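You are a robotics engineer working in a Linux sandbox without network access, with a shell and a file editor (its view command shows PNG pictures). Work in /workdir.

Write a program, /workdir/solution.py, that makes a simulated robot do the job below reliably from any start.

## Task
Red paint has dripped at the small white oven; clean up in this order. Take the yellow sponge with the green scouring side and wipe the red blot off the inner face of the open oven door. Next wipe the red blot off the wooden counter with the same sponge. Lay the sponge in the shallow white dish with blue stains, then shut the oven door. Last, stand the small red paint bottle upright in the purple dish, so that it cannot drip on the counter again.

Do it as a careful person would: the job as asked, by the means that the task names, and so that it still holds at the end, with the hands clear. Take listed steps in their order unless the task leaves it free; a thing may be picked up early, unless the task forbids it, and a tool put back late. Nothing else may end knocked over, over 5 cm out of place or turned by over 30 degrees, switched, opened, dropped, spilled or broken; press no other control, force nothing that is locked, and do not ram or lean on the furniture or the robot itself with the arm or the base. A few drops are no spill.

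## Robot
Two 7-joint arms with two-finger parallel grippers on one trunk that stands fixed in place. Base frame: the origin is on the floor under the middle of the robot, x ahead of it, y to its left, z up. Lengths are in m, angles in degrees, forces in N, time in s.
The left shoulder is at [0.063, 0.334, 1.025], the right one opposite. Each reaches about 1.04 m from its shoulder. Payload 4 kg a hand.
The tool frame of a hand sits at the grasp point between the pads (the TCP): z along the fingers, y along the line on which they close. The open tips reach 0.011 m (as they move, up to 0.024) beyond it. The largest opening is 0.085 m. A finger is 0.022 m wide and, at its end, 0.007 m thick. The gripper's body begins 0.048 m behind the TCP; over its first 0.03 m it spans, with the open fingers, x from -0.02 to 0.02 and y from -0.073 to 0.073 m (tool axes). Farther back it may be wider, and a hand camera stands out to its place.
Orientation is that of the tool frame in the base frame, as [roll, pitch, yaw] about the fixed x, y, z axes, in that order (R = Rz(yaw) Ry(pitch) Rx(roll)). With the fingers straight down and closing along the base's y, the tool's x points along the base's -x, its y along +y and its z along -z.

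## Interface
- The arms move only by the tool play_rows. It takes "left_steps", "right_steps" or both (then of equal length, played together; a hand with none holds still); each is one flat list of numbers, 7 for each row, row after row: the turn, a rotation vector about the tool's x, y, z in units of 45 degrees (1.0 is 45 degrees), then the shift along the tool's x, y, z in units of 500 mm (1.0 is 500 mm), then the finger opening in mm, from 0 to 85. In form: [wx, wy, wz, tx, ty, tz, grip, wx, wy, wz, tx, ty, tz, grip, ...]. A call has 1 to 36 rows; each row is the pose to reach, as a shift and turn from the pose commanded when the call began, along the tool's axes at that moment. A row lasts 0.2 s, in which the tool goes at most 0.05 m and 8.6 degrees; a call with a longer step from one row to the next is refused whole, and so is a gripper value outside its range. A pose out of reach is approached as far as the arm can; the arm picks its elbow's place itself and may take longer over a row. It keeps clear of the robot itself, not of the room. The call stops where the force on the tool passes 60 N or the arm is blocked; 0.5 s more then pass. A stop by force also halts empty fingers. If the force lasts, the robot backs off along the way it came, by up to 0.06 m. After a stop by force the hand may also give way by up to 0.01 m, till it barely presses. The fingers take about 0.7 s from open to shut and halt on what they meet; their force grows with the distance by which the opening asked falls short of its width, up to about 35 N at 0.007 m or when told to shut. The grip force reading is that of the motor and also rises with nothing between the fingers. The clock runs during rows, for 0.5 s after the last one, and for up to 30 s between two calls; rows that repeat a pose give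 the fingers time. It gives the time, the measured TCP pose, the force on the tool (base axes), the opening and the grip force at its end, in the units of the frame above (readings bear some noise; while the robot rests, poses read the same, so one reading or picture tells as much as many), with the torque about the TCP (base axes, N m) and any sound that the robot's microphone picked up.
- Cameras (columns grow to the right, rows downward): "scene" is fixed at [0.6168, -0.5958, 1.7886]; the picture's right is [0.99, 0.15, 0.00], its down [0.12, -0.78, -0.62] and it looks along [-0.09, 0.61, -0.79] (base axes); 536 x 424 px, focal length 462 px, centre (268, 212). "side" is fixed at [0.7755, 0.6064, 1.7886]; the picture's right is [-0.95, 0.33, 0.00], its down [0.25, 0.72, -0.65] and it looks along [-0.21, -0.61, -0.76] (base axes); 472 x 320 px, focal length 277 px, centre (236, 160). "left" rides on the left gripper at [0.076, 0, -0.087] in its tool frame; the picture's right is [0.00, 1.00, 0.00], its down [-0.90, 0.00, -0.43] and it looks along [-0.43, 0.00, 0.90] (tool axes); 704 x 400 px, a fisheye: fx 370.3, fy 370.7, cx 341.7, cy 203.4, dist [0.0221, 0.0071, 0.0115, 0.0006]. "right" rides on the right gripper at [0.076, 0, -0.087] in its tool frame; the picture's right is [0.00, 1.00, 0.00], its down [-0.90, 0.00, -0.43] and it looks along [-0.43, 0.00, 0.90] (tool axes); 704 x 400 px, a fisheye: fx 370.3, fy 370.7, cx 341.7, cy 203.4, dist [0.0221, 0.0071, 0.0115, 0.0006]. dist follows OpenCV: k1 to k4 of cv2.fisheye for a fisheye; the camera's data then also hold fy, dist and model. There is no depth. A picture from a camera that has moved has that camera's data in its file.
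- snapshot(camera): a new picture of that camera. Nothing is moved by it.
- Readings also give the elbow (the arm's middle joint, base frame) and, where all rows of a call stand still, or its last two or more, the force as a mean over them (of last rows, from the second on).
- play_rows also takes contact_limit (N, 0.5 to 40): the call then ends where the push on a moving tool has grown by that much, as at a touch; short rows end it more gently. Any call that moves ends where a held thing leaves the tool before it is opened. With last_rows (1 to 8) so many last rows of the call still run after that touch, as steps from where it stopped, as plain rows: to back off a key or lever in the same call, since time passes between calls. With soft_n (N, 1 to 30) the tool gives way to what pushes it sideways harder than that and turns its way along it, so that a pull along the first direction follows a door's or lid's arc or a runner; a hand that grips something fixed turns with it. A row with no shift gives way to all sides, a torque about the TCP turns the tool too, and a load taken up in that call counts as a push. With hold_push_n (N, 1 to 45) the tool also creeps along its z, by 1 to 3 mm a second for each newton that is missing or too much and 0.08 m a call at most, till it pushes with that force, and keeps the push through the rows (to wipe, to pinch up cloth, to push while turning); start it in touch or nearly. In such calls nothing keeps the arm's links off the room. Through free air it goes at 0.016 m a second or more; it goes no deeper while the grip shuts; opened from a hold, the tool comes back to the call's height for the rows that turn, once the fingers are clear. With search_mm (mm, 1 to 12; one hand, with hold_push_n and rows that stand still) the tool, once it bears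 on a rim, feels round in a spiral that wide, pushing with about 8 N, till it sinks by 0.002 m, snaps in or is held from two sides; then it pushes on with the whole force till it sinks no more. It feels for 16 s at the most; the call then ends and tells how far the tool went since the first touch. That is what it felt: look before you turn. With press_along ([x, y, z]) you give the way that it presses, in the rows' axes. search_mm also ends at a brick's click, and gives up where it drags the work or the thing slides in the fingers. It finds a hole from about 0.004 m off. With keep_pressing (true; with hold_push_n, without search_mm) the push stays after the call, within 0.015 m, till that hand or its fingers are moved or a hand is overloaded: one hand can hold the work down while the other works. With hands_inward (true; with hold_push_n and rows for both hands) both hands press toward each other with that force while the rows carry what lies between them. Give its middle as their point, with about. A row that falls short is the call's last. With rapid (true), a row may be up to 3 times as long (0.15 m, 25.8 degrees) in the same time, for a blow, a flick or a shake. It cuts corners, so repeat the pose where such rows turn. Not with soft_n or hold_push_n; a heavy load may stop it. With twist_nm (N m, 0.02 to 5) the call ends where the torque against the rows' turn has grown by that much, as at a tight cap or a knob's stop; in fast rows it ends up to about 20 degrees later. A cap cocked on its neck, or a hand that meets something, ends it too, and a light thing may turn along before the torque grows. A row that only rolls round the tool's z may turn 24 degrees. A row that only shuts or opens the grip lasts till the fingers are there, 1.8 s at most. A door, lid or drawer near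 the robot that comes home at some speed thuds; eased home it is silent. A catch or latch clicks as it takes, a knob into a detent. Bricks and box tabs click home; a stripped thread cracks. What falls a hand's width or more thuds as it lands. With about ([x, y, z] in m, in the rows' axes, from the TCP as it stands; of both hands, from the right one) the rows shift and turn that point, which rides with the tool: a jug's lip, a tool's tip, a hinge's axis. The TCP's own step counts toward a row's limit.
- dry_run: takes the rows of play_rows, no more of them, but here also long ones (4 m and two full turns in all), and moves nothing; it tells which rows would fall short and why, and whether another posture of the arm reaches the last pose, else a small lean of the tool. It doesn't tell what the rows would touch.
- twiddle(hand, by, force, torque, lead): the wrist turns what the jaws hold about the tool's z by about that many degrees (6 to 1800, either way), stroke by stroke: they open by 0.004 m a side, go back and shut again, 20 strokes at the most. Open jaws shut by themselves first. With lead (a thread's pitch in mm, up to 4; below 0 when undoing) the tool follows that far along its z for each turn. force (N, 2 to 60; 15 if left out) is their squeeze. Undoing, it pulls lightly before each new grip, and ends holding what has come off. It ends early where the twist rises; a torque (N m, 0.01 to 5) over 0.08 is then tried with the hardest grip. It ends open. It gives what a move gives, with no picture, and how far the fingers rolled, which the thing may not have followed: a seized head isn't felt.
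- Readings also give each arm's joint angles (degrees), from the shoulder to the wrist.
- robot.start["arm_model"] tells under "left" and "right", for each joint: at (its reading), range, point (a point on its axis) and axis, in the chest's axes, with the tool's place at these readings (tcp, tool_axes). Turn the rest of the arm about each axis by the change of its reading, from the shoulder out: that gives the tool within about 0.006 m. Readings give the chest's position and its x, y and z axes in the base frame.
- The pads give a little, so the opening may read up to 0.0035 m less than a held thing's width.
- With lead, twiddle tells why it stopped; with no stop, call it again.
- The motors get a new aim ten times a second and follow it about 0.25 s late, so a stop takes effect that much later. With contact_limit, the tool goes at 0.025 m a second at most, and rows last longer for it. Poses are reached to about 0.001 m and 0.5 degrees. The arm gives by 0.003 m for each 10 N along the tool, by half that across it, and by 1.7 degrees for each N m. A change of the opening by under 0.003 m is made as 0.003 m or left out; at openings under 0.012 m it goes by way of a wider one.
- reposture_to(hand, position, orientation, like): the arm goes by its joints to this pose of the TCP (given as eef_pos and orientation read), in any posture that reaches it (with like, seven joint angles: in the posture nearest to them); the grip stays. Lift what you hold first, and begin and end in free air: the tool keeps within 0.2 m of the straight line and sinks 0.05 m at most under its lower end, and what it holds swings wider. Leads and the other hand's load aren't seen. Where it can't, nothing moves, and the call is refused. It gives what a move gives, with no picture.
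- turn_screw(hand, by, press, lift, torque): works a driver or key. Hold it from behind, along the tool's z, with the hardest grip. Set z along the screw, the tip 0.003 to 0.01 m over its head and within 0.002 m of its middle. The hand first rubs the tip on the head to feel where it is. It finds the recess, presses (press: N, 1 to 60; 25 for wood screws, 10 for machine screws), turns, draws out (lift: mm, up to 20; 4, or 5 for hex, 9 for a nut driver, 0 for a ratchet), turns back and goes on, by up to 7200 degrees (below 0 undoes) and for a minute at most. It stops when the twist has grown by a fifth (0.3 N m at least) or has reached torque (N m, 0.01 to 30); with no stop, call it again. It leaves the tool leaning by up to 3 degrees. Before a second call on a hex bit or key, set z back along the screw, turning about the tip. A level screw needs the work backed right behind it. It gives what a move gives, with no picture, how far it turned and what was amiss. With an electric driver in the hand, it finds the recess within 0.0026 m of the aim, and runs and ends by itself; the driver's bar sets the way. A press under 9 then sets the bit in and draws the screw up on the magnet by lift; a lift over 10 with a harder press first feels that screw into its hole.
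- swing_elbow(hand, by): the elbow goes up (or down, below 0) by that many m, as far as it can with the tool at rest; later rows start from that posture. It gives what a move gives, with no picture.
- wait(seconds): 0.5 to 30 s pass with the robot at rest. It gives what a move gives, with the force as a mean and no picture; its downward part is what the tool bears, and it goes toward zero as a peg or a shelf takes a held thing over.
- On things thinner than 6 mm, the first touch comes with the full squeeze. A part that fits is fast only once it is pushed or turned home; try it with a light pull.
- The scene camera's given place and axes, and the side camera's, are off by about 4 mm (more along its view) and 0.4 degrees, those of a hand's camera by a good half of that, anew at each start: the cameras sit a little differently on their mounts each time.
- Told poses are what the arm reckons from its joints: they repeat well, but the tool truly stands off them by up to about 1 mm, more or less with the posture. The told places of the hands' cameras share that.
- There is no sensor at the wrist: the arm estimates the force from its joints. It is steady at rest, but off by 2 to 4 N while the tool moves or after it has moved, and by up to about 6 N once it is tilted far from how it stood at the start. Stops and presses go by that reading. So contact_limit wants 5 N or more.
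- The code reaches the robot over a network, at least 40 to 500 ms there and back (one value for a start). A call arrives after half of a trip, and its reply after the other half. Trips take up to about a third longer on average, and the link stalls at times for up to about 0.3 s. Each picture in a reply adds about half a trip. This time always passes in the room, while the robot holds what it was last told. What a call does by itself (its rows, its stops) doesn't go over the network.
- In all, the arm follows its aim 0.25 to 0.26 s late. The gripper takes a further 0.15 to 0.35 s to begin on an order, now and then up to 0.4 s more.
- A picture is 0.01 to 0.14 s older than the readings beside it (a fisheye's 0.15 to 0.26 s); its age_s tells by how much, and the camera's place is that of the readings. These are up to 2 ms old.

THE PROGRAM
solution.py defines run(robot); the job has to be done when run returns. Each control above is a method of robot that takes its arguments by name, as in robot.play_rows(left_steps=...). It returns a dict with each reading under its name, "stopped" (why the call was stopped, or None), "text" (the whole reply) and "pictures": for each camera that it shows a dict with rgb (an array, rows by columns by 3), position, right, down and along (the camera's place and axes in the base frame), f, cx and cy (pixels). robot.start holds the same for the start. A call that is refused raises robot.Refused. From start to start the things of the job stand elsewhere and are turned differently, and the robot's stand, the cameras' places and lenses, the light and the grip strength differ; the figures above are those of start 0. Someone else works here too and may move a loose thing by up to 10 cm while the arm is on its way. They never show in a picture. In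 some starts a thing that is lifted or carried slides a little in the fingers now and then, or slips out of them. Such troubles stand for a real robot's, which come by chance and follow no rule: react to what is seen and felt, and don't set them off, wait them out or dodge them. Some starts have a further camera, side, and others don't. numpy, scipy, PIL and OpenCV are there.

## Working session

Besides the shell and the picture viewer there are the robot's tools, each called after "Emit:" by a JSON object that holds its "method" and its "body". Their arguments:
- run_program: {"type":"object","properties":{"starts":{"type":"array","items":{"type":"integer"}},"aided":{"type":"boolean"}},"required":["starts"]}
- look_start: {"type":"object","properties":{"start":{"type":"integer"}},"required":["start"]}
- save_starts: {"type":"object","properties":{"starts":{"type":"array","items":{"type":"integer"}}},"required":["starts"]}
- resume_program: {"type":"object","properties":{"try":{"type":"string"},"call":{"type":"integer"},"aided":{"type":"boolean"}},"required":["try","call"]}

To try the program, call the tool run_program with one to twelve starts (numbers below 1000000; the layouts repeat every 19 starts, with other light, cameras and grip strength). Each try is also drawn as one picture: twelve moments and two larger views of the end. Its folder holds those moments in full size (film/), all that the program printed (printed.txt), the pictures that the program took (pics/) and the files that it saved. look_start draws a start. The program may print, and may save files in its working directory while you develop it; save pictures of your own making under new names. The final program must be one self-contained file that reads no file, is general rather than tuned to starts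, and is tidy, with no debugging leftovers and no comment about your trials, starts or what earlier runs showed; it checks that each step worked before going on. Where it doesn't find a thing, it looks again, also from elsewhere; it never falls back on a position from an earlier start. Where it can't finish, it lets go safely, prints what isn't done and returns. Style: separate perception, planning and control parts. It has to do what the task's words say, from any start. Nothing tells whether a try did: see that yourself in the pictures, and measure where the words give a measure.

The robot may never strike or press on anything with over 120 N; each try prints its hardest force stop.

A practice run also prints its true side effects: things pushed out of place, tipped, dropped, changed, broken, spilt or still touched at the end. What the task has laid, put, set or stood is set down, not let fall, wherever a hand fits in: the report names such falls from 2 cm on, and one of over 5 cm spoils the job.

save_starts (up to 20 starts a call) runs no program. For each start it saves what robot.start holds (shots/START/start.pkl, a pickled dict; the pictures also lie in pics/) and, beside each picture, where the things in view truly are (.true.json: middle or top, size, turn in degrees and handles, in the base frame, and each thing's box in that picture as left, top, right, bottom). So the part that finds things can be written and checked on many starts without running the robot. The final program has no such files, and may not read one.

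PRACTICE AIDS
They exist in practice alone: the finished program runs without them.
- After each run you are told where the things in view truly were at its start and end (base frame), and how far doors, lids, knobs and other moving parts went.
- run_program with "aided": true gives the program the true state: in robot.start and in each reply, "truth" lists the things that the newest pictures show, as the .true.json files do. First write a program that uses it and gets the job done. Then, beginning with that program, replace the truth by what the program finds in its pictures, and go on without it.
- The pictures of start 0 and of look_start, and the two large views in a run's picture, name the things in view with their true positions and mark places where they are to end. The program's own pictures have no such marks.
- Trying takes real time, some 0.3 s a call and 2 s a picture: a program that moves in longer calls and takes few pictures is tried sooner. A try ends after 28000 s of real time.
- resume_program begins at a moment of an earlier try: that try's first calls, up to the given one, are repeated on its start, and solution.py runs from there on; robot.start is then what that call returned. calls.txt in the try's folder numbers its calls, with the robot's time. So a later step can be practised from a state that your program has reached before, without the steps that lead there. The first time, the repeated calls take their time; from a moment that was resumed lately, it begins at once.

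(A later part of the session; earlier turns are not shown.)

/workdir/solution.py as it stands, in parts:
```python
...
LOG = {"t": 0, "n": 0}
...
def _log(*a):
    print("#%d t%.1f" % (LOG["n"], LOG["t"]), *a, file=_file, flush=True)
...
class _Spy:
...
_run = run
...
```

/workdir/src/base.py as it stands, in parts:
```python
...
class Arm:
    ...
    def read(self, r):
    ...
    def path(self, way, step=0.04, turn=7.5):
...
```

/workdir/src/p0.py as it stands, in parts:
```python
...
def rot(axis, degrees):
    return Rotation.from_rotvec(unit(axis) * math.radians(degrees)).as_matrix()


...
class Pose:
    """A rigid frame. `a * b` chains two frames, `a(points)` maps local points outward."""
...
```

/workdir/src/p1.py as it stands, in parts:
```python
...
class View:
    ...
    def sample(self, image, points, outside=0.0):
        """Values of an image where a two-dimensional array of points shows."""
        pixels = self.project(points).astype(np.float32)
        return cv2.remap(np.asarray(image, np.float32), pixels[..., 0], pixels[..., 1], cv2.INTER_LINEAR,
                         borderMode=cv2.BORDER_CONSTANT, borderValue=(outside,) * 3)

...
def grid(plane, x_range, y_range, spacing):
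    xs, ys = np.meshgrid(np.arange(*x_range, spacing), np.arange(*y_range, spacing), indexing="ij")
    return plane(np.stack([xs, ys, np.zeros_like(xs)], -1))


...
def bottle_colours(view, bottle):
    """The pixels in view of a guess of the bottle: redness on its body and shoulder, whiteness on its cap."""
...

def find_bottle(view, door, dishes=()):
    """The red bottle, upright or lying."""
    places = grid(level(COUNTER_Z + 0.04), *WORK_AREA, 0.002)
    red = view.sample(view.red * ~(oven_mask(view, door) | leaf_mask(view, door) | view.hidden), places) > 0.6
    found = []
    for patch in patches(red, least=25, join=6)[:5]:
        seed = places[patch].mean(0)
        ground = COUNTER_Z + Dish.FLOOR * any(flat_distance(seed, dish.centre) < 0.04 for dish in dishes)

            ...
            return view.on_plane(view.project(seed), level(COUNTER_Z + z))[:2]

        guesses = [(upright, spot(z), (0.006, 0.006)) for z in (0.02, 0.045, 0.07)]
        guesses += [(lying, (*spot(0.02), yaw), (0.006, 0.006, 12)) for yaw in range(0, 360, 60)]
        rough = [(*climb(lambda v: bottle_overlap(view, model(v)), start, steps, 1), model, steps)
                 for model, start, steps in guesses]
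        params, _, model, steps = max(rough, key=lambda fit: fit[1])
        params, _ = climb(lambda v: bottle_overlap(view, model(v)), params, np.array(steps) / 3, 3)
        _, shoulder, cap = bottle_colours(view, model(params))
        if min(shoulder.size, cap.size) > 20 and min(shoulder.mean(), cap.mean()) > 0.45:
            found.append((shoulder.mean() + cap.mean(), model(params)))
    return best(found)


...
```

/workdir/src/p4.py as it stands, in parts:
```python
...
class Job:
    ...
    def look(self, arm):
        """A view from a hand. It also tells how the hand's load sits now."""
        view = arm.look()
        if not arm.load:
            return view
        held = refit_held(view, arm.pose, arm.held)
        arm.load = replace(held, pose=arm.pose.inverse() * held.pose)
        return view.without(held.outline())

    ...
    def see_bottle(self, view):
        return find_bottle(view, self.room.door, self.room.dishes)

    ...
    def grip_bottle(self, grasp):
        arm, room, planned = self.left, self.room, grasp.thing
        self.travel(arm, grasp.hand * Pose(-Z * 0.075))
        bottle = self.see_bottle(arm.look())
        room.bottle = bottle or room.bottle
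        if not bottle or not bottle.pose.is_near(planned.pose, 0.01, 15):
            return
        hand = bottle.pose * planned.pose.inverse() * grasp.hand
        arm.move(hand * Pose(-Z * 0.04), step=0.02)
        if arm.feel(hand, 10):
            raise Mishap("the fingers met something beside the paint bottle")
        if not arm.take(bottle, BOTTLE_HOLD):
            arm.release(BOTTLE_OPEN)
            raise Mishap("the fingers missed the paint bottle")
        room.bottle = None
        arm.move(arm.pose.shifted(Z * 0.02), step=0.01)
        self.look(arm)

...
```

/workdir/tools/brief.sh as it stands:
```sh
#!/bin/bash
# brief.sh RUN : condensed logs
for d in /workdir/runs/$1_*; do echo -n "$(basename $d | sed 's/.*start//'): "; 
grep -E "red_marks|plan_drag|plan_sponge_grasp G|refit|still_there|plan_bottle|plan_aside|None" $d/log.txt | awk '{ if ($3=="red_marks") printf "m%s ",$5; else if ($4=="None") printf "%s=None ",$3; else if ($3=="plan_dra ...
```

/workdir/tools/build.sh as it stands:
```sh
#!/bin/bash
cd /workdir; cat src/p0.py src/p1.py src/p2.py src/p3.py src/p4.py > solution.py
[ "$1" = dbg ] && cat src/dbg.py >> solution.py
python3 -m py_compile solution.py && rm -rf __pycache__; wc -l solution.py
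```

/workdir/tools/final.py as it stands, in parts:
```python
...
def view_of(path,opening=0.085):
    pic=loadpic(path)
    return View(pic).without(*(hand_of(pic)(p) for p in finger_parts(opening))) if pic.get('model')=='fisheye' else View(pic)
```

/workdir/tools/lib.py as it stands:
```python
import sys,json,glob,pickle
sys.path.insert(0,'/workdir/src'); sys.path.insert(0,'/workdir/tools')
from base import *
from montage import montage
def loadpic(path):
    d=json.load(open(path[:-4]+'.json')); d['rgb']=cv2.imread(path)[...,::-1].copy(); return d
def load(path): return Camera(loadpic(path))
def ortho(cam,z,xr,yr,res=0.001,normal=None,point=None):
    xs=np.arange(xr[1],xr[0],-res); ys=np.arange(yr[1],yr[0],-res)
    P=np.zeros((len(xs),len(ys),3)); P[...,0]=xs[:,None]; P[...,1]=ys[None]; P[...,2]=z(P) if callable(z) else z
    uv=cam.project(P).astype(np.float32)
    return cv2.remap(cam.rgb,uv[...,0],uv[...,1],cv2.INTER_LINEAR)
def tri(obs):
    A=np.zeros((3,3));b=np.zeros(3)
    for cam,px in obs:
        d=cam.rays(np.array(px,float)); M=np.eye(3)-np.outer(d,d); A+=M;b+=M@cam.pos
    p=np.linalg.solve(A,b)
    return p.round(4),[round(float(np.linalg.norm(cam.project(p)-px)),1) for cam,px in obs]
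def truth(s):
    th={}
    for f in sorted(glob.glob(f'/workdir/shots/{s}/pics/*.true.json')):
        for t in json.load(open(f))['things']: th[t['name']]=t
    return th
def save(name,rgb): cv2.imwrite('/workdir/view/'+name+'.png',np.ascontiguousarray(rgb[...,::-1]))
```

View /workdir/view/a.png

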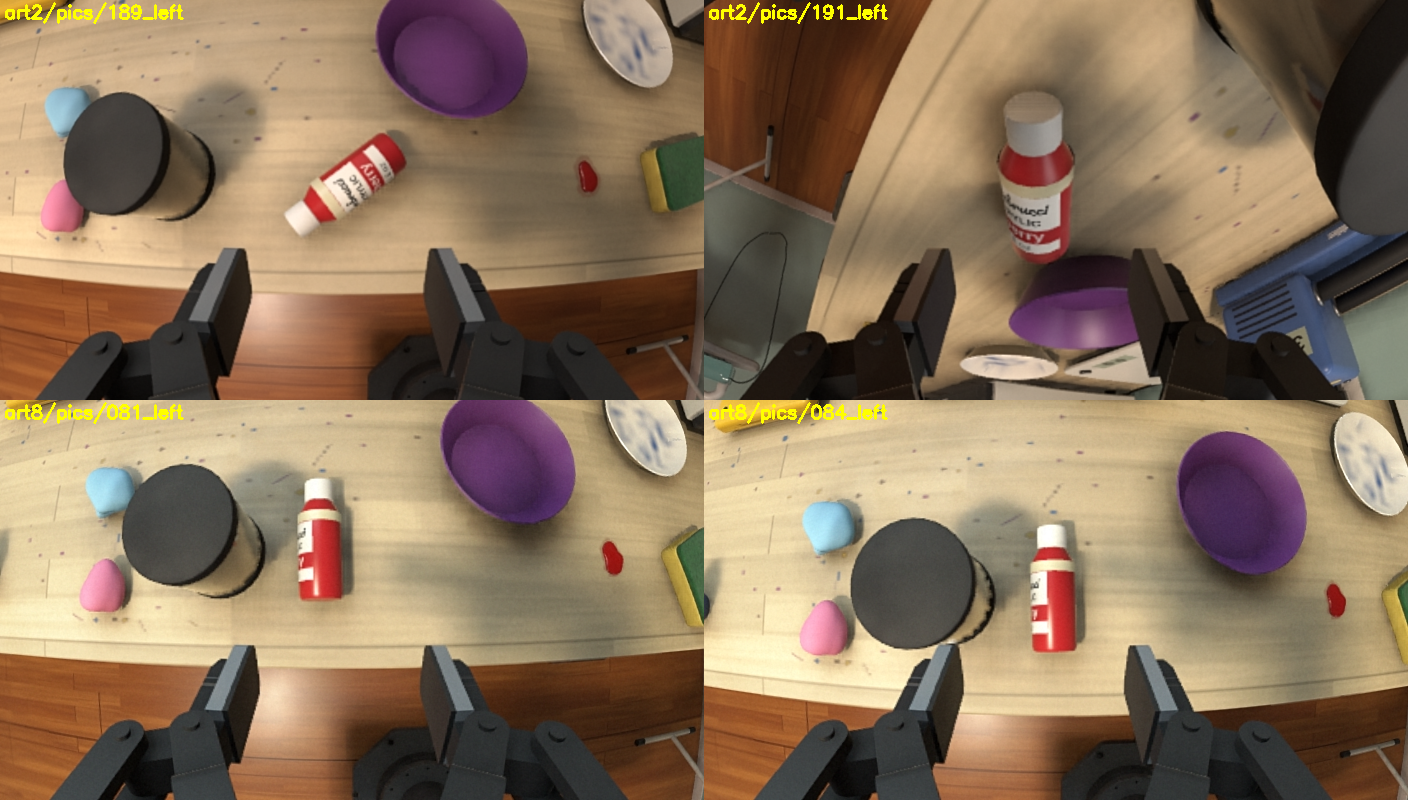

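```bash
cd /workdir && python3 - <<'E'
s=open('src/p1.py').read()
s=s.replace('''def find_bottle(view, door, dishes=()):''','''def bottle_shows(view, bottle):
    """Whether the bottle's red shoulder shows where it is expected, even with its cap in the shade."""
    shoulder = bottle_colours(view, bottle)[1]
    return shoulder.size > 20 and shoulder.mean() > 0.45


def find_bottle(view, door, dishes=()):''')
s=s.replace('''        _, shoulder, cap = bottle_colours(view, model(params))
        if min(shoulder.size, cap.size) > 20 and min(shoulder.mean(), cap.mean()) > 0.45:
''','''        _, shoulder, cap = bottle_colours(view, model(params))
        if bottle_shows(view, model(params)) and cap.size > 20 and cap.mean() > 0.45:
''')
open('src/p1.py','w').write(s)
s=open('src/p4.py').read()
s=s.replace('''        bottle = self.see_bottle(arm.look())
        room.bottle = bottle or room.bottle
''','''        view = arm.look()
        bottle = self.see_bottle(view) or (planned if bottle_shows(view, planned) else None)
        room.bottle = bottle or room.bottle
''')
open('src/p4.py','w').write(s)
E
cat > src/x4.py <<'E'

class _Dropper:
    """practice only: opens the fingers in chosen loaded calls"""
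    def __init__(self, robot):
        self._r = robot
        self.rng = np.random.default_rng(int(np.asarray(robot.start["pictures"]["scene"]["rgb"], np.int64).sum()) % 100000 + 1)
        self.n = {"left": 0, "right": 0}
        self.at = {"right": [int(self.rng.integers(1, 10)), int(self.rng.integers(13, 27))], "left": [int(self.rng.integers(1, 5))]}
        _log("EXP plan", self.at)
    def __getattr__(self, name):
        v = getattr(self._r, name)
        if name != "play_rows": return v
        def call(**k):
            side = "left" if "left_steps" in k else "right"
            arm = getattr(LOG["job"], side)
            if arm.load:
                self.n[side] += 1
                if self.n[side] in self.at[side]:
                    rows = np.array(k[side + "_steps"]).reshape(-1, 7)
                    i = int(self.rng.integers(0, max(1, len(rows) - 3)))
                    rows[i:, 6] += 26
                    k[side + "_steps"] = rows.ravel().tolist()
                    _log("EXP drop", side, i, len(rows))
            return v(**k)
        return call
def run(robot):
    _run(_Dropper(_Spy(robot)))
E
tools/build.sh dbg; cat src/x4.py >> solution.py
```

```text
1527 solution.py
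```

Emit:
{"method": "run_program", "body": {"starts": [0,1,4,5,6,7,9,10], "aided": true}}

```text
start 0: the program ran to its end; ended at 381 s after 143 calls; force stops 0; side effects: settled paint tipped; settled paint was dropped, not set down; separated paint bottle was let fall 7 cm into its place; picture: runs/017_start0/film.png
truly, at the start (base frame, m): sponge middle [0.606, -0.131, 0.916]; mixing dish middle [0.77, -0.05, 0.91], turned 0.0 degrees; clay oven door middle [0.667, -0.311, 0.938], turned to 82.7 degrees (shut 0.0, open 88.0); separated paint bottle middle [0.746, 0.166, 0.949], turned 158.0 degrees; bead sorting dish middle [0.697, 0.279, 0.918], turned -10.0 degrees
truly, at the end (base frame, m): sponge middle [0.77, -0.052, 0.924]; mixing dish middle [0.769, -0.05, 0.91], turned 0.0 degrees; clay oven door middle [0.787, -0.311, 1.043], turned to -0.0 degrees (shut 0.0, open 88.0); separated paint bottle middle [0.693, 0.311, 0.936], turned 174.0 degrees; bead sorting dish middle [0.696, 0.282, 0.918], turned -10.0 degrees; sealed bead barrel middle [0.61, 0.41, 0.95], turned 0.0 degrees; lump of clay middle [0.579, 0.528, 0.914]; bead tumbler start key middle [0.85, 0.27, 1.012], slid to -0.0 (shut 0.0, open 0.003); lump of clay middle [0.672, 0.527, 0.916]; clay star middle [0.924, -0.324, 1.169], turned 40.0 degrees; bead tumbler front roller middle [0.846, 0.38, 0.94], turned to 0.0 degrees (shut 0.0, open 360.0); clay star middle [0.925, -0.373, 1.169], turned 0.0 degrees; clay oven temperature dial middle [0.773, -0.532, 1.092], turned to 0.0 degrees (shut 0.0, open 270.0); bead tumbler middle [0.88, 0.343, 0.955], turned -90.0 degrees; baking tile middle [0.95, -0.35, 1.163], turned 0.0 degrees
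truly, parts that move: clay oven door turns from 0 (shut) to 88 (open) degrees: 82.7 at the start, -0 to 82.7 on the way, -0 at the end; bead tumbler start key slides from 0 (shut) to 3 (open) mm: -0 at the start, -0 to -0 on the way, -0 at the end; bead tumbler front roller turns from 0 (shut) to 360 (open) degrees: 0 at the start, 0 to 0 on the way, 0 at the end; clay oven temperature dial turns from 0 (shut) to 270 (open) degrees: 0 at the start, 0 to 0 on the way, 0 at the end; clay scale tare button slides from 0 (shut) to 2 (open) mm: -0 at the start, -0 to -0 on the way, -0 at the end; clay oven timer dial turns from 0 (shut) to 270 (open) degrees: -0 at the start, -0 to -0 on the way, -0 at the end; bead tumbler rear roller turns from 0 (shut) to 360 (open) degrees: 0 at the start, 0 to 0 on the way, 0 at the end; paint shaker start key slides from 0 (shut) to 3 (open) mm: -0 at the start, -0 to -0 on the way, -0 at the end
Done: look over the counter.
Starting over: what the hand held has slipped out.
Done: wipe the oven door.
Starting over: what the hand held has slipped out.
Done: wipe the counter.
Done: lay the sponge in the white dish.
Done: shut the oven door.
Starting over: what the hand held has slipped out.
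Stopped: the paint bottle cannot be gripped. Not done: stand the paint bottle in the purple dish.

start 1: the program ran to its end; ended at 483 s after 178 calls; force stops 0; side effects: none; picture: runs/017_start1/film.png
truly, at the start (base frame, m): sponge middle [0.581, -0.093, 0.916]; mixing dish middle [0.74, -0.011, 0.91], turned -179.0 degrees; clay oven door middle [0.667, -0.311, 0.938], turned to 82.7 degrees (shut 0.0, open 88.0); separated paint bottle middle [0.624, 0.177, 0.949], turned -125.0 degrees; bead sorting dish middle [0.735, 0.217, 0.918], turned 89.0 degrees
truly, at the end (base frame, m): sponge middle [0.737, -0.01, 0.924]; mixing dish middle [0.738, -0.011, 0.91], turned -180.0 degrees; clay oven door middle [0.787, -0.311, 1.043], turned to -0.0 degrees (shut 0.0, open 88.0); separated paint bottle middle [0.73, 0.217, 0.953], turned -143.0 degrees; bead sorting dish middle [0.735, 0.217, 0.918], turned 89.0 degrees; sealed bead barrel middle [0.61, 0.41, 0.95], turned 0.0 degrees; lump of clay middle [0.579, 0.528, 0.914]; bead tumbler start key middle [0.85, 0.27, 1.012], slid to -0.0 (shut 0.0, open 0.003); lump of clay middle [0.672, 0.527, 0.916]; clay star middle [0.924, -0.324, 1.169], turned 40.0 degrees; bead tumbler front roller middle [0.846, 0.38, 0.94], turned to 0.0 degrees (shut 0.0, open 360.0); clay star middle [0.925, -0.373, 1.169], turned 0.0 degrees; clay oven temperature dial middle [0.773, -0.532, 1.092], turned to 0.0 degrees (shut 0.0, open 270.0); bead tumbler middle [0.88, 0.343, 0.955], turned -90.0 degrees; baking tile middle [0.95, -0.35, 1.163], turned 0.0 degrees
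truly, parts that move: clay oven door turns from 0 (shut) to 88 (open) degrees: 82.7 at the start, -0 to 82.7 on the way, -0 at the end; bead tumbler start key slides from 0 (shut) to 3 (open) mm: -0 at the start, -0 to -0 on the way, -0 at the end; bead tumbler front roller turns from 0 (shut) to 360 (open) degrees: 0 at the start, 0 to 0 on the way, 0 at the end; clay oven temperature dial turns from 0 (shut) to 270 (open) degrees: 0 at the start, 0 to 0 on the way, 0 at the end; clay scale tare button slides from 0 (shut) to 2 (open) mm: -0 at the start, -0 to -0 on the way, -0 at the end; clay oven timer dial turns from 0 (shut) to 270 (open) degrees: -0 at the start, -0 to -0 on the way, -0 at the end; bead tumbler rear roller turns from 0 (shut) to 360 (open) degrees: 0 at the start, 0 to 0 on the way, 0 at the end; paint shaker start key slides from 0 (shut) to 3 (open) mm: -0 at the start, -0 to -0 on the way, -0 at the end
Done: look over the counter.
Starting over: what the hand held has slipped out.
Starting over: what the hand held has slipped out.
Done: wipe the oven door.
Done: wipe the counter.
Done: lay the sponge in the white dish.
Done: shut the oven door.
Starting over: what the hand held has slipped out.
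Done: stand the paint bottle in the purple dish.

start 4: the program ran to its end; ended at 237 s after 113 calls; force stops 0; side effects: none; picture: runs/017_start4/film.png
truly, at the start (base frame, m): sponge middle [0.547, -0.084, 0.916]; mixing dish middle [0.742, -0.035, 0.91], turned -90.0 degrees; clay oven door middle [0.667, -0.311, 0.938], turned to 82.7 degrees (shut 0.0, open 88.0); separated paint bottle middle [0.617, 0.171, 0.949], turned 107.0 degrees; bead sorting dish middle [0.73, 0.24, 0.918], turned 0.0 degrees
truly, at the end (base frame, m): sponge middle [0.743, -0.033, 0.923]; mixing dish middle [0.742, -0.035, 0.91], turned -90.0 degrees; clay oven door middle [0.787, -0.311, 1.043], turned to -0.0 degrees (shut 0.0, open 88.0); separated paint bottle middle [0.73, 0.242, 0.953], turned 105.0 degrees; bead sorting dish middle [0.73, 0.24, 0.918], turned 0.0 degrees; sealed bead barrel middle [0.61, 0.41, 0.95], turned 0.0 degrees; lump of clay middle [0.579, 0.528, 0.914]; bead tumbler start key middle [0.85, 0.27, 1.012], slid to -0.0 (shut 0.0, open 0.003); lump of clay middle [0.672, 0.527, 0.916]; clay star middle [0.924, -0.324, 1.169], turned 40.0 degrees; bead tumbler front roller middle [0.846, 0.38, 0.94], turned to 0.0 degrees (shut 0.0, open 360.0); clay star middle [0.925, -0.373, 1.169], turned 0.0 degrees; clay oven temperature dial middle [0.773, -0.532, 1.092], turned to 0.0 degrees (shut 0.0, open 270.0); bead tumbler middle [0.88, 0.343, 0.955], turned -90.0 degrees; baking tile middle [0.95, -0.35, 1.163], turned 0.0 degrees
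truly, parts that move: clay oven door turns from 0 (shut) to 88 (open) degrees: 82.7 at the start, -0 to 82.7 on the way, -0 at the end; bead tumbler start key slides from 0 (shut) to 3 (open) mm: -0 at the start, -0 to -0 on the way, -0 at the end; bead tumbler front roller turns from 0 (shut) to 360 (open) degrees: 0 at the start, 0 to 0 on the way, 0 at the end; clay oven temperature dial turns from 0 (shut) to 270 (open) degrees: 0 at the start, 0 to 0 on the way, 0 at the end; clay scale tare button slides from 0 (shut) to 2 (open) mm: -0 at the start, -0 to -0 on the way, -0 at the end; gift bows drawer slides from 0 (shut) to 350 (open) mm: 0 at the start, 0 to 0 on the way, 0 at the end; clay oven timer dial turns from 0 (shut) to 270 (open) degrees: -0 at the start, -0 to -0 on the way, -0 at the end; bead tumbler rear roller turns from 0 (shut) to 360 (open) degrees: 0 at the start, 0 to 0 on the way, 0 at the end
Done: look over the counter.
Starting over: what the hand held has slipped out.
Done: wipe the oven door.
Starting over: what the hand held has slipped out.
Done: wipe the counter.
Done: lay the sponge in the white dish.
Done: shut the oven door.
Starting over: what the hand held has slipped out.
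Done: stand the paint bottle in the purple dish.

start 5: the program ran to its end; ended at 216 s after 109 calls; force stops 0; side effects: none; picture: runs/017_start5/film.png
truly, at the start (base frame, m): sponge middle [0.634, -0.088, 0.916]; mixing dish middle [0.77, -0.05, 0.91], turned 0.0 degrees; clay oven door middle [0.667, -0.311, 0.938], turned to 82.7 degrees (shut 0.0, open 88.0); separated paint bottle middle [0.727, 0.308, 0.949], turned -12.0 degrees; bead sorting dish middle [0.751, 0.1, 0.918], turned 83.0 degrees
truly, at the end (base frame, m): sponge middle [0.772, -0.05, 0.924]; mixing dish middle [0.776, -0.049, 0.91], turned 0.0 degrees; clay oven door middle [0.787, -0.311, 1.043], turned to -0.0 degrees (shut 0.0, open 88.0); separated paint bottle middle [0.746, 0.103, 0.953], turned -15.0 degrees; bead sorting dish middle [0.751, 0.1, 0.918], turned 83.0 degrees; sealed bead barrel middle [0.61, 0.41, 0.95], turned 0.0 degrees; lump of clay middle [0.579, 0.528, 0.914]; bead tumbler start key middle [0.85, 0.27, 1.012], slid to -0.0 (shut 0.0, open 0.003); lump of clay middle [0.672, 0.527, 0.916]; clay star middle [0.924, -0.324, 1.169], turned 40.0 degrees; bead tumbler front roller middle [0.846, 0.38, 0.94], turned to 0.0 degrees (shut 0.0, open 360.0); clay star middle [0.925, -0.373, 1.169], turned 0.0 degrees; clay oven temperature dial middle [0.773, -0.532, 1.092], turned to -0.0 degrees (shut 0.0, open 270.0); bead tumbler middle [0.88, 0.343, 0.955], turned -90.0 degrees; baking tile middle [0.95, -0.35, 1.163], turned 0.0 degrees
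truly, parts that move: clay oven door turns from 0 (shut) to 88 (open) degrees: 82.7 at the start, -0 to 82.7 on the way, -0 at the end; bead tumbler start key slides from 0 (shut) to 3 (open) mm: -0 at the start, -0 to -0 on the way, -0 at the end; bead tumbler front roller turns from 0 (shut) to 360 (open) degrees: 0 at the start, 0 to 0 on the way, 0 at the end; clay oven temperature dial turns from 0 (shut) to 270 (open) degrees: -0 at the start, -0 to -0 on the way, -0 at the end; clay scale tare button slides from 0 (shut) to 2 (open) mm: -0 at the start, -0 to -0 on the way, -0 at the end; gift bows drawer slides from 0 (shut) to 350 (open) mm: 0 at the start, 0 to 0 on the way, 0 at the end; clay oven timer dial turns from 0 (shut) to 270 (open) degrees: -0 at the start, -0 to -0 on the way, -0 at the end; bead tumbler rear roller turns from 0 (shut) to 360 (open) degrees: 0 at the start, 0 to 0 on the way, 0 at the end
Done: look over the counter.
Starting over: what the hand held has slipped out.
Done: wipe the oven door.
Done: wipe the counter.
Starting over: what the hand held has slipped out.
Done: lay the sponge in the white dish.
Done: shut the oven door.
Starting over: what the hand held has slipped out.
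Done: stand the paint bottle in the purple dish.

start 6: the program ran to its end; ended at 240 s after 123 calls; force stops 0; side effects: separated paint bottle was let fall 4 cm into its place; picture: runs/017_start6/film.png
truly, at the start (base frame, m): sponge middle [0.638, -0.073, 0.916]; mixing dish middle [0.77, -0.05, 0.91], turned 0.0 degrees; clay oven door middle [0.667, -0.311, 0.938], turned to 82.7 degrees (shut 0.0, open 88.0); separated paint bottle middle [0.695, 0.093, 0.949], turned -128.0 degrees; bead sorting dish middle [0.688, 0.225, 0.918], turned -93.0 degrees
truly, at the end (base frame, m): sponge middle [0.771, -0.049, 0.924]; mixing dish middle [0.77, -0.05, 0.91], turned 0.0 degrees; clay oven door middle [0.787, -0.311, 1.043], turned to -0.0 degrees (shut 0.0, open 88.0); separated paint bottle middle [0.688, 0.228, 0.953], turned -125.0 degrees; bead sorting dish middle [0.688, 0.225, 0.918], turned -93.0 degrees; sealed bead barrel middle [0.61, 0.41, 0.95], turned 0.0 degrees; lump of clay middle [0.579, 0.528, 0.914]; bead tumbler start key middle [0.85, 0.27, 1.012], slid to -0.0 (shut 0.0, open 0.003); lump of clay middle [0.672, 0.527, 0.916]; clay star middle [0.924, -0.324, 1.169], turned 40.0 degrees; bead tumbler front roller middle [0.846, 0.38, 0.94], turned to 0.0 degrees (shut 0.0, open 360.0); clay star middle [0.925, -0.373, 1.169], turned 0.0 degrees; clay oven temperature dial middle [0.773, -0.532, 1.092], turned to -0.0 degrees (shut 0.0, open 270.0); bead tumbler middle [0.88, 0.343, 0.955], turned -90.0 degrees; baking tile middle [0.95, -0.35, 1.163], turned 0.0 degrees
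truly, parts that move: clay oven door turns from 0 (shut) to 88 (open) degrees: 82.7 at the start, -0 to 82.7 on the way, -0 at the end; bead tumbler start key slides from 0 (shut) to 3 (open) mm: -0 at the start, -0 to -0 on the way, -0 at the end; bead tumbler front roller turns from 0 (shut) to 360 (open) degrees: 0 at the start, 0 to 0 on the way, 0 at the end; clay oven temperature dial turns from 0 (shut) to 270 (open) degrees: -0 at the start, -0 to -0 on the way, -0 at the end; bead tumbler rear roller turns from 0 (shut) to 360 (open) degrees: 0 at the start, 0 to 0 on the way, 0 at the end; paint shaker start key slides from 0 (shut) to 3 (open) mm: -0 at the start, -0 to -0 on the way, -0 at the end; clay scale tare button slides from 0 (shut) to 2 (open) mm: -0 at the start, -0 to -0 on the way, -0 at the end; gift bows drawer slides from 0 (shut) to 350 (open) mm: 0 at the start, 0 to 0 on the way, 0 at the end
Done: look over the counter.
Starting over: what the hand held has slipped out.
Done: wipe the oven door.
Starting over: what the hand held has slipped out.
Done: wipe the counter.
Done: lay the sponge in the white dish.
Done: shut the oven door.
Starting over: what the hand held has slipped out.
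Done: stand the paint bottle in the purple dish.

start 7: the program ran to its end; ended at 367 s after 135 calls; force stops 0; side effects: none; picture: runs/017_start7/film.png
truly, at the start (base frame, m): sponge middle [0.645, -0.093, 0.916]; mixing dish middle [0.77, -0.05, 0.91], turned 0.0 degrees; clay oven door middle [0.667, -0.311, 0.938], turned to 82.7 degrees (shut 0.0, open 88.0); separated paint bottle middle [0.601, 0.303, 0.949], turned -8.0 degrees; bead sorting dish middle [0.715, 0.237, 0.918], turned 72.0 degrees
truly, at the end (base frame, m): sponge middle [0.614, -0.034, 0.916]; mixing dish middle [0.77, -0.05, 0.91], turned 0.0 degrees; clay oven door middle [0.667, -0.311, 0.938], turned to 82.7 degrees (shut 0.0, open 88.0); separated paint bottle middle [0.601, 0.303, 0.949], turned -8.0 degrees; bead sorting dish middle [0.715, 0.237, 0.918], turned 72.0 degrees; sealed bead barrel middle [0.61, 0.41, 0.95], turned 0.0 degrees; lump of clay middle [0.579, 0.528, 0.914]; bead tumbler start key middle [0.85, 0.27, 1.012], slid to -0.0 (shut 0.0, open 0.003); lump of clay middle [0.672, 0.527, 0.916]; clay star middle [0.924, -0.324, 1.169], turned 40.0 degrees; bead tumbler front roller middle [0.846, 0.38, 0.94], turned to 0.0 degrees (shut 0.0, open 360.0); clay star middle [0.925, -0.373, 1.169], turned 0.0 degrees; clay oven temperature dial middle [0.773, -0.532, 1.092], turned to -0.0 degrees (shut 0.0, open 270.0); bead tumbler middle [0.88, 0.343, 0.955], turned -90.0 degrees; baking tile middle [0.95, -0.35, 1.163], turned 0.0 degrees
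truly, parts that move: clay oven door turns from 0 (shut) to 88 (open) degrees: 82.7 at the start, 82.7 to 82.7 on the way, 82.7 at the end; bead tumbler start key slides from 0 (shut) to 3 (open) mm: -0 at the start, -0 to -0 on the way, -0 at the end; bead tumbler front roller turns from 0 (shut) to 360 (open) degrees: 0 at the start, 0 to 0 on the way, 0 at the end; clay oven temperature dial turns from 0 (shut) to 270 (open) degrees: -0 at the start, -0 to -0 on the way, -0 at the end; clay scale tare button slides from 0 (shut) to 2 (open) mm: -0 at the start, -0 to -0 on the way, -0 at the end; clay oven timer dial turns from 0 (shut) to 270 (open) degrees: -0 at the start, -0 to -0 on the way, -0 at the end; bead tumbler rear roller turns from 0 (shut) to 360 (open) degrees: 0 at the start, 0 to 0 on the way, 0 at the end
Done: look over the counter.
Starting over: what the hand held has slipped out.
Done: wipe the oven door.
Starting over: what the hand held has slipped out.
Stopped: paint is left on the counter. Not done: wipe the counter; lay the sponge in the white dish; shut the oven door; stand the paint bottle in the purple dish.

start 9: the program ran to its end; ended at 331 s after 141 calls; force stops 0; side effects: none; picture: runs/017_start9/film.png
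truly, at the start (base frame, m): sponge middle [0.556, -0.114, 0.916]; mixing dish middle [0.746, -0.051, 0.91], turned 87.0 degrees; clay oven door middle [0.667, -0.311, 0.938], turned to 82.7 degrees (shut 0.0, open 88.0); separated paint bottle middle [0.54, 0.224, 0.949], turned 118.0 degrees; bead sorting dish middle [0.692, 0.192, 0.918], turned 158.0 degrees
truly, at the end (base frame, m): sponge middle [0.746, -0.05, 0.923]; mixing dish middle [0.745, -0.051, 0.91], turned 88.0 degrees; clay oven door middle [0.787, -0.311, 1.043], turned to -0.0 degrees (shut 0.0, open 88.0); separated paint bottle middle [0.693, 0.192, 0.953], turned 122.0 degrees; bead sorting dish middle [0.692, 0.192, 0.918], turned 157.0 degrees; sealed bead barrel middle [0.61, 0.41, 0.95], turned 0.0 degrees; lump of clay middle [0.579, 0.528, 0.914]; bead tumbler start key middle [0.85, 0.27, 1.012], slid to -0.0 (shut 0.0, open 0.003); lump of clay middle [0.672, 0.527, 0.916]; clay star middle [0.924, -0.324, 1.169], turned 40.0 degrees; bead tumbler front roller middle [0.846, 0.38, 0.94], turned to 0.0 degrees (shut 0.0, open 360.0); clay star middle [0.925, -0.373, 1.169], turned 0.0 degrees; clay oven temperature dial middle [0.773, -0.532, 1.092], turned to 0.0 degrees (shut 0.0, open 270.0); bead tumbler middle [0.88, 0.343, 0.955], turned -90.0 degrees; baking tile middle [0.95, -0.35, 1.163], turned 0.0 degrees
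truly, parts that move: clay oven door turns from 0 (shut) to 88 (open) degrees: 82.7 at the start, -0 to 82.7 on the way, -0 at the end; bead tumbler start key slides from 0 (shut) to 3 (open) mm: -0 at the start, -0 to -0 on the way, -0 at the end; bead tumbler front roller turns from 0 (shut) to 360 (open) degrees: 0 at the start, 0 to 0 on the way, 0 at the end; clay oven temperature dial turns from 0 (shut) to 270 (open) degrees: 0 at the start, 0 to 0 on the way, 0 at the end; clay scale tare button slides from 0 (shut) to 2 (open) mm: -0 at the start, -0 to -0 on the way, -0 at the end; gift bows drawer slides from 0 (shut) to 350 (open) mm: 0 at the start, 0 to 0 on the way, 0 at the end; clay oven timer dial turns from 0 (shut) to 270 (open) degrees: -0 at the start, -0 to -0 on the way, -0 at the end; bead tumbler rear roller turns from 0 (shut) to 360 (open) degrees: 0 at the start, 0 to 0 on the way, 0 at the end
Done: look over the counter.
Starting over: what the hand held has slipped out.
Done: wipe the oven door.
Starting over: what the hand held has slipped out.
Done: wipe the counter.
Done: lay the sponge in the white dish.
Done: shut the oven door.
Starting over: what the hand held has slipped out.
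Done: stand the paint bottle in the purple dish.

start 10: the program ran to its end; ended at 275 s after 126 calls; force stops 0; side effects: none; picture: runs/017_start10/film.png
truly, at the start (base frame, m): sponge middle [0.61, -0.132, 0.916]; mixing dish middle [0.77, -0.1, 0.91], turned 0.0 degrees; clay oven door middle [0.667, -0.361, 0.938], turned to 82.7 degrees (shut 0.0, open 88.0); separated paint bottle middle [0.75, 0.331, 0.949], turned -177.0 degrees; bead sorting dish middle [0.678, 0.161, 0.918], turned -36.0 degrees
truly, at the end (base frame, m): sponge middle [0.771, -0.099, 0.924]; mixing dish middle [0.77, -0.1, 0.91], turned 0.0 degrees; clay oven door middle [0.787, -0.361, 1.043], turned to -0.0 degrees (shut 0.0, open 88.0); separated paint bottle middle [0.68, 0.165, 0.953], turned 179.0 degrees; bead sorting dish middle [0.678, 0.161, 0.918], turned -36.0 degrees; sealed bead barrel middle [0.61, 0.36, 0.95], turned 0.0 degrees; lump of clay middle [0.579, 0.478, 0.914]; lump of clay middle [0.672, 0.477, 0.916]; bead tumbler start key middle [0.85, 0.22, 1.012], slid to -0.0 (shut 0.0, open 0.003); bead tumbler front roller middle [0.846, 0.33, 0.94], turned to 0.0 degrees (shut 0.0, open 360.0); clay star middle [0.924, -0.374, 1.169], turned 40.0 degrees; separated paint bottle middle [0.6, 0.67, 0.949], turned -90.0 degrees
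truly, parts that move: clay oven door turns from 0 (shut) to 88 (open) degrees: 82.7 at the start, -0 to 82.7 on the way, -0 at the end; bead tumbler start key slides from 0 (shut) to 3 (open) mm: -0 at the start, -0 to -0 on the way, -0 at the end; bead tumbler front roller turns from 0 (shut) to 360 (open) degrees: 0 at the start, 0 to 0 on the way, 0 at the end; clay scale tare button slides from 0 (shut) to 2 (open) mm: -0 at the start, -0 to -0 on the way, -0 at the end; gift bows drawer slides from 0 (shut) to 350 (open) mm: 0 at the start, 0 to 0 on the way, 0 at the end; clay oven timer dial turns from 0 (shut) to 270 (open) degrees: -0 at the start, -0 to -0 on the way, -0 at the end; clay oven temperature dial turns from 0 (shut) to 270 (open) degrees: 0 at the start, 0 to 0 on the way, 0 at the end; bead tumbler rear roller turns from 0 (shut) to 360 (open) degrees: 0 at the start, 0 to 0 on the way, 0 at the end
Done: look over the counter.
Starting over: what the hand held has slipped out.
Done: wipe the oven door.
Starting over: what the hand held has slipped out.
Done: wipe the counter.
Done: lay the sponge in the white dish.
Done: shut the oven door.
Starting over: what the hand held has slipped out.
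Done: stand the paint bottle in the purple dish.
```

```bash
cd /workdir; tools/brief.sh 017; grep -v "   [lr] play\|still_there\|find_bottle" runs/017_start7/log.txt | cut -c1-170 | tail -n +9 | head -90
```

```text
0: plan_sponge_grasp=None DRAG G[h266 l20 0.017] G[h265 l20 0.013] G[h88 l30 0.017] G[h88 l30 0.020] m3341 m0 m1390 G[h-1 l30 0.027] G[h-0 l30 0.026] m222 m87 m110 m46 m46 m21 m0 find_door=None B[h-10 l30 0.028] plan_bottle_grasp=None maxgain 0.05
1: plan_sponge_grasp=None DRAG G[h10 l20 0.012] G[h10 l20 0.013] m2735 G[h-1 l23 0.019] G[h4 l23 0.019] m0 m211 G[h-5 l23 0.019] G[h-4 l23 0.019] m0 m1446 m185 m100 m92 m98 m46 m49 m0 find_door=None B[h-10 l30 0.033] B[h-10 l30 0.035] maxgain 0.04
10: plan_sponge_grasp=None DRAG G[h-16 l30 0.018] G[h-16 l30 0.016] m3463 G[h6 l23 0.019] G[h8 l23 0.019] m0 G[h0 l23 0.019] G[h-1 l23 0.019] m1485 m151 m0 find_door=None B[h-20 l30 0.020] B[h-20 l30 0.020] maxgain 0.05
4: G[h76 l20 0.009] G[h76 l20 0.010] m3027 G[h0 l23 0.019] G[h-1 l23 0.019] m0 m1450 m59 G[h1 l30 0.062] G[h0 l30 0.061] m0 B[h-10 l30 0.041] B[h-10 l30 0.040] maxgain 0.06
5: plan_sponge_grasp=None DRAG G[h-26 l30 0.013] G[h-28 l30 0.013] m3165 G[h2 l23 0.019] G[h3 l23 0.019] m0 m1537 m0 G[h2 l30 0.006] G[h3 l20 0.009] B[h-10 l30 0.026] B[h-10 l30 0.025] maxgain 0.10
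6: find_bottle=None find_bottle=None G[h-6 l20 0.009] G[h-7 l20 0.009] m3248 m2667 G[h-1 l23 0.019] G[h-1 l23 0.019] m0 m0 find_bottle=None m1470 G[h-20 l30 0.051] G[h-20 l30 0.048] find_bottle=None m0 find_door=None find_bottle=None B[h-10 l30 0.029] find_bottle=None B[h-10 l30 0.048] find_bottle=None find_bottle=None maxgain 0.06
7: G[h82 l30 0.009] G[h81 l30 0.010] m2909 G[h-2 l23 0.019] G[h-3 l23 0.019] m33 m0 m1411 G[h0 l30 0.099] G[h-1 l30 0.100] m353 m252 m128 m206 m138 m25 m73 m89 ASIDE maxgain 0.09
9: plan_sponge_grasp=None DRAG plan_sponge_grasp=None DRAG G[h0 l30 0.016] G[h0 l30 0.016] m3130 G[h-2 l23 0.019] G[h-2 l23 0.019] m105 m93 m0 m1484 G[h-11 l30 0.047] G[h-10 l30 0.045] m0 find_door=None B[h-10 l30 0.083] B[h-10 l30 0.048] maxgain 0.06
#4 t17.7 find_blot Blot([0.616, 0.035, 0.9] 0.018) cpu 0.1
#7 t24.7 find_sponge Sponge([0.649, -0.089, 0.9] yaw 82 up [0.0, 0.0, 1.0] h32) cpu 0.2
#7 t24.7 plan_sponge_grasp Grasp(Pose([0.647, -0.099, 0.936] h82 l30) slide 0.013 clear 0.009) cpu 0.0
#9 t29.1 find_sponge Sponge([0.645, -0.087, 0.9] yaw 81 up [0.0, 0.0, 1.0] h32) cpu 0.2
#9 t29.1 plan_sponge_grasp Grasp(Pose([0.643, -0.097, 0.936] h81 l30) slide 0.011 clear 0.010) cpu 0.0
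#14 t37.4 HELD sponge true-believed(tool mm) [-5.0, 1.0, 1.0] {'centre': [0.644, -0.08, 0.942], 'top_z': 0.961}
#14 t37.4 refit_held SAME top 1.07 gain 0.02 [1.0, -5.0, 4.0] cpu 0.0
#16 t42.1 HELD sponge true-believed(tool mm) [-6.0, 1.0, 2.0] {'centre': [0.645, -0.434, 1.009], 'top_z': 1.034}
#16 t42.1 refit_held SAME top 1.03 gain 0.04 [3.0, -5.0, -1.0] cpu 0.0
#16 t42.1 red_marks marks 2909 seen 0.69 cpu 0.0
#16 t42.1 plan_strokes Pose([0.63, -0.31, 0.989] h0 l23)..Pose([0.614, -0.28, 0.991] h0 l23) cpu 0.2
#16 t42.1 EXP drop right 2 9
#19 t47.4 MOVED sponge [0.645, -0.434, 1.009] {'centre': [0.638, -0.358, 0.965], 'top_z': 0.986}
#19 t47.4 find_sponge Sponge([0.641, -0.358, 0.947] yaw 179 up [0.13, 0.0, 0.99] h32) cpu 0.2
#21 t49.6 find_sponge Sponge([0.638, -0.358, 0.948] yaw -2 up [0.13, 0.0, 0.99] h32) cpu 0.2
#21 t49.6 plan_sponge_grasp Grasp(Pose([0.632, -0.357, 0.985] h-2 l23) slide 0.000 clear 0.019) cpu 0.0
#23 t52.2 find_sponge Sponge([0.641, -0.356, 0.947] yaw -3 up [0.13, 0.0, 0.99] h32) cpu 0.2
#23 t52.2 plan_sponge_grasp Grasp(Pose([0.635, -0.356, 0.985] h-3 l23) slide 0.000 clear 0.019) cpu 0.0
#28 t60.2 HELD sponge true-believed(tool mm) [-4.0, 0.0, 2.0] {'centre': [0.64, -0.356, 0.99], 'top_z': 1.012}
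#28 t60.2 refit_held SAME top 1.07 gain 0.06 [4.0, -6.0, 2.0] cpu 0.0
#28 t60.2 plan_strokes Pose([0.63, -0.309, 0.988] h0 l23)..Pose([0.614, -0.279, 0.99] h0 l23) cpu 0.2
#36 t85.8 HELD sponge true-believed(tool mm) [-3.0, 1.0, 1.0] {'centre': [0.648, -0.435, 1.009], 'top_z': 1.034}
#36 t85.8 refit_held SAME top 1.08 gain 0.06 [4.0, -6.0, 2.0] cpu 0.0
#36 t85.8 red_marks marks 33 seen 0.69 cpu 0.0
#36 t85.8 plan_strokes Pose([0.634, -0.251, 0.988] h0 l23)..Pose([0.618, -0.221, 0.99] h0 l23) cpu 0.2
#44 t113.6 HELD sponge true-believed(tool mm) [-3.0, 0.0, 2.0] {'centre': [0.648, -0.434, 1.008], 'top_z': 1.034}
#44 t113.6 refit_held SAME top 1.06 gain 0.07 [5.0, -6.0, 1.0] cpu 0.0
#44 t113.6 red_marks marks 0 seen 0.69 cpu 0.0
#46 t118.1 HELD sponge true-believed(tool mm) [-3.0, 1.0, 2.0] {'centre': [0.621, -0.091, 0.978], 'top_z': 0.998}
#46 t118.1 refit_held SAME top 1.11 gain 0.06 [4.0, -6.0, 2.0] cpu 0.0
#47 t118.1 HELD sponge true-believed(tool mm) [-3.0, 1.0, 2.0] {'centre': [0.621, -0.091, 0.978], 'top_z': 0.999}
#47 t118.1 red_marks marks 1411 seen 0.68 cpu 0.0
#47 t118.1 plan_strokes Pose([0.606, 0.035, 0.939] h0 l30)..Pose([0.59, 0.065, 0.939] h0 l30) cpu 0.2
#48 t121.9 EXP drop right 1 12
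#52 t129.0 MOVED sponge [0.621, -0.091, 0.978] {'centre': [0.609, 0.034, 0.916], 'top_z': 0.932}
#52 t129.0 find_sponge Sponge([0.613, 0.036, 0.9] yaw -178 up [0.0, 0.0, 1.0] h32) cpu 0.2
#54 t131.2 find_sponge Sponge([0.61, 0.036, 0.9] yaw 0 up [0.0, 0.0, 1.0] h32) cpu 0.2
#54 t131.2 plan_sponge_grasp Grasp(Pose([0.6, 0.036, 0.936] h0 l30) slide 0.000 clear 0.099) cpu 0.0
#56 t134.0 find_sponge Sponge([0.611, 0.038, 0.9] yaw 179 up [0.0, 0.0, 1.0] h32) cpu 0.2
#56 t134.0 plan_sponge_grasp Grasp(Pose([0.6, 0.039, 0.936] h-1 l30) slide 0.000 clear 0.100) cpu 0.0
#61 t142.1 HELD sponge true-believed(tool mm) [-1.0, -1.0, 4.0] {'centre': [0.612, 0.039, 0.942], 'top_z': 0.961}
#61 t142.1 refit_held SAME top 1.07 gain 0.08 [6.0, -2.0, 0.0] cpu 0.0
#61 t142.1 plan_strokes Pose([0.605, 0.036, 0.939] h0 l30)..Pose([0.589, 0.066, 0.939] h0 l30) cpu 0.2
#68 t166.6 HELD sponge true-believed(tool mm) [-1.0, -0.0, 4.0] {'centre': [0.625, -0.09, 0.976], 'top_z': 0.997}
#68 t166.6 refit_held SAME top 1.09 gain 0.08 [6.0, -3.0, 1.0] cpu 0.0
#69 t166.6 HELD sponge true-believed(tool mm) [-1.0, -0.0, 4.0] {'centre': [0.625, -0.09, 0.976], 'top_z': 0.997}
#69 t166.6 red_marks marks 353 seen 0.68 cpu 0.0
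#69 t166.6 plan_strokes Pose([0.587, 0.043, 0.939] h0 l30)..Pose([0.571, 0.073, 0.939] h0 l30) cpu 0.1
#76 t192.2 HELD sponge true-believed(tool mm) [-1.0, -1.0, 5.0] {'centre': [0.625, -0.09, 0.974], 'top_z': 0.996}
#76 t192.2 refit_held SAME top 1.06 gain 0.08 [4.0, -4.0, 8.0] cpu 0.0
#77 t192.2 HELD sponge true-believed(tool mm) [-1.0, -1.0, 5.0] {'centre': [0.625, -0.09, 0.974], 'top_z': 0.996}
#77 t192.2 red_marks marks 252 seen 0.69 cpu 0.0
#77 t192.2 plan_strokes Pose([0.591, 0.051, 0.94] h0 l30)..Pose([0.575, 0.081, 0.94] h0 l30) cpu 0.1
#84 t216.6 HELD sponge true-believed(tool mm) [-1.0, -0.0, 4.0] {'centre': [0.625, -0.091, 0.976], 'top_z': 0.997}
#84 t216.6 refit_held SAME top 1.09 gain 0.08 [6.0, -3.0, 1.0] cpu 0.0
#85 t216.6 HELD sponge true-believed(tool mm) [-1.0, -0.0, 4.0] {'centre': [0.625, -0.091, 0.976], 'top_z': 0.997}
#85 t216.6 red_marks marks 128 seen 0.69 cpu 0.0
#85 t216.6 plan_strokes Pose([0.587, 0.053, 0.94] h0 l30)..Pose([0.571, 0.083, 0.94] h0 l30) cpu 0.1
#92 t242.7 HELD sponge true-believed(tool mm) [-1.0, -1.0, 4.0] {'centre': [0.624, -0.09, 0.976], 'top_z': 0.997}
#92 t242.7 refit_held SAME top 1.09 gain 0.08 [4.0, -5.0, 9.0] cpu 0.0
#93 t242.7 HELD sponge true-believed(tool mm) [-1.0, -1.0, 4.0] {'centre': [0.624, -0.09, 0.976], 'top_z': 0.997}
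#93 t242.7 red_marks marks 206 seen 0.69 cpu 0.0
#93 t242.7 plan_strokes Pose([0.584, 0.059, 0.94] h0 l30)..Pose([0.568, 0.089, 0.94] h0 l30) cpu 0.1
#101 t270.1 HELD sponge true-believed(tool mm) [-1.0, -1.0, 5.0] {'centre': [0.624, -0.09, 0.976], 'top_z': 0.997}
#101 t270.1 refit_held SAME top 1.08 gain 0.08 [4.0, -5.0, 9.0] cpu 0.0
#102 t270.1 HELD sponge true-believed(tool mm) [-1.0, -1.0, 5.0] {'centre': [0.624, -0.09, 0.976], 'top_z': 0.997}
#102 t270.1 red_marks marks 138 seen 0.68 cpu 0.0
#102 t270.1 plan_strokes Pose([0.585, 0.063, 0.94] h0 l30)..Pose([0.569, 0.093, 0.94] h0 l30) cpu 0.2
#110 t297.7 HELD sponge true-believed(tool mm) [-1.0, 0.0, 4.0] {'centre': [0.624, -0.091, 0.975], 'top_z': 0.996}
#110 t297.7 refit_held SAME top 1.08 gain 0.09 [5.0, -3.0, 4.0] cpu 0.0
#111 t297.7 HELD sponge true-believed(tool mm) [-1.0, 0.0, 4.0] {'centre': [0.624, -0.091, 0.975], 'top_z': 0.996}
#111 t297.7 red_marks marks 25 seen 0.69 cpu 0.0
#111 t297.7 plan_strokes Pose([0.597, 0.066, 0.939] h0 l30)..Pose([0.581, 0.096, 0.939] h0 l30) cpu 0.2
#119 t325.2 HELD sponge true-believed(tool mm) [-1.0, -0.0, 5.0] {'centre': [0.625, -0.091, 0.976], 'top_z': 0.997}
#119 t325.2 refit_held SAME top 1.08 gain 0.08 [4.0, -4.0, 8.0] cpu 0.0
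#120 t325.2 HELD sponge true-believed(tool mm) [-1.0, -0.0, 5.0] {'centre': [0.625, -0.091, 0.976], 'top_z': 0.997}
#120 t325.2 red_marks marks 73 seen 0.69 cpu 0.0
#120 t325.2 plan_strokes Pose([0.598, 0.07, 0.939] h0 l30)..Pose([0.582, 0.1, 0.939] h0 l30) cpu 0.1
#128 t352.8 HELD sponge true-believed(tool mm) [-1.0, -0.0, 5.0] {'centre': [0.625, -0.09, 0.975], 'top_z': 0.996}
#128 t352.8 refit_held SAME top 1.09 gain 0.08 [4.0, -4.0, 8.0] cpu 0.0
#129 t352.8 HELD sponge true-believed(tool mm) [-1.0, -0.0, 5.0] {'centre': [0.625, -0.09, 0.975], 'top_z': 0.996}
#129 t352.8 red_marks marks 89 seen 0.68 cpu 0.0
#130 t355.3 plan_aside Pose([0.605, -0.034, 0.939] h0 l30) cpu 0.1
```

```bash
cd /workdir && cat > tools/crops.py <<'E'
"""crops.py out run blot_x blot_y blot_z: rectified views of the blot region in all right-hand pictures that look at it from the inspection side"""
from final import *
import sys, json
out, d = sys.argv[1:3]; c = np.array(list(map(float, sys.argv[3:6])))
tiles = []
for f in sorted(glob.glob(d + '/pics/*_right.png')):
    v = view_of(f)
    if not (abs(abs(v.position[1] - c[1]) - 0.125) < 0.012 and abs(v.position[0] - c[0]) < 0.08): continue
    P = grid(Pose(c, rot(Y, 7.3) if c[2] > 0.92 else None), (-0.06, 0.06), (-0.06, 0.08), 0.0005)
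    im = (v.sample(v.rgb, P)[::-1, ::-1, ::-1] * 255).astype(np.uint8).copy()
    if c[2] > 0.92: im = np.clip(im * 2.5, 0, 255).astype(np.uint8)
    cv2.putText(im, os.path.basename(f)[:3], (3, 14), 0, 0.5, (0, 255, 255), 1)
    tiles.append(im)
while len(tiles) % 5: tiles.append(tiles[0] * 0)
cv2.imwrite(out, np.vstack([np.hstack(tiles[i:i + 5]) for i in range(0, len(tiles), 5)]))
E
cat tools/final.py; cd tools; python3 crops.py ../view/a.png ../runs/017_start7 0.616 0.035 0.9;  python3 crops.py ../view/b.png ../runs/017_start1 0.616 0.035 0.9; python3 crops.py ../view/c.png ../runs/017_start0 0.616 0.035 0.9; cd ..; python3 -c "
import cv2,numpy as np
cv2.imwrite('view/a.png',np.vstack([cv2.imread('view/%s.png'%n) for n in 'abc']))"
```

```text
import sys,glob,json,pickle,os
sys.path.insert(0,'/workdir/tools')
from lib import truth,save,montage,loadpic
for _f in sorted(glob.glob('/workdir/src/p[0-4].py')): exec(compile(open(_f).read(),_f,'exec'))
def hand_of(pic):
    # tool pose from the hand camera's pose
    C=np.array([pic['right'],pic['down'],pic['along']]).T
    a=math.radians(25.5); T=np.array([[0,1,0],[-math.cos(a),0,-math.sin(a)],[-math.sin(a),0,math.cos(a)]]).T
    R=C@T.T
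    return Pose(np.array(pic['position'])-R@np.array([0.076,0,-0.087]),R)
def view_of(path,opening=0.085):
    pic=loadpic(path)
    return View(pic).without(*(hand_of(pic)(p) for p in finger_parts(opening))) if pic.get('model')=='fisheye' else View(pic)
```

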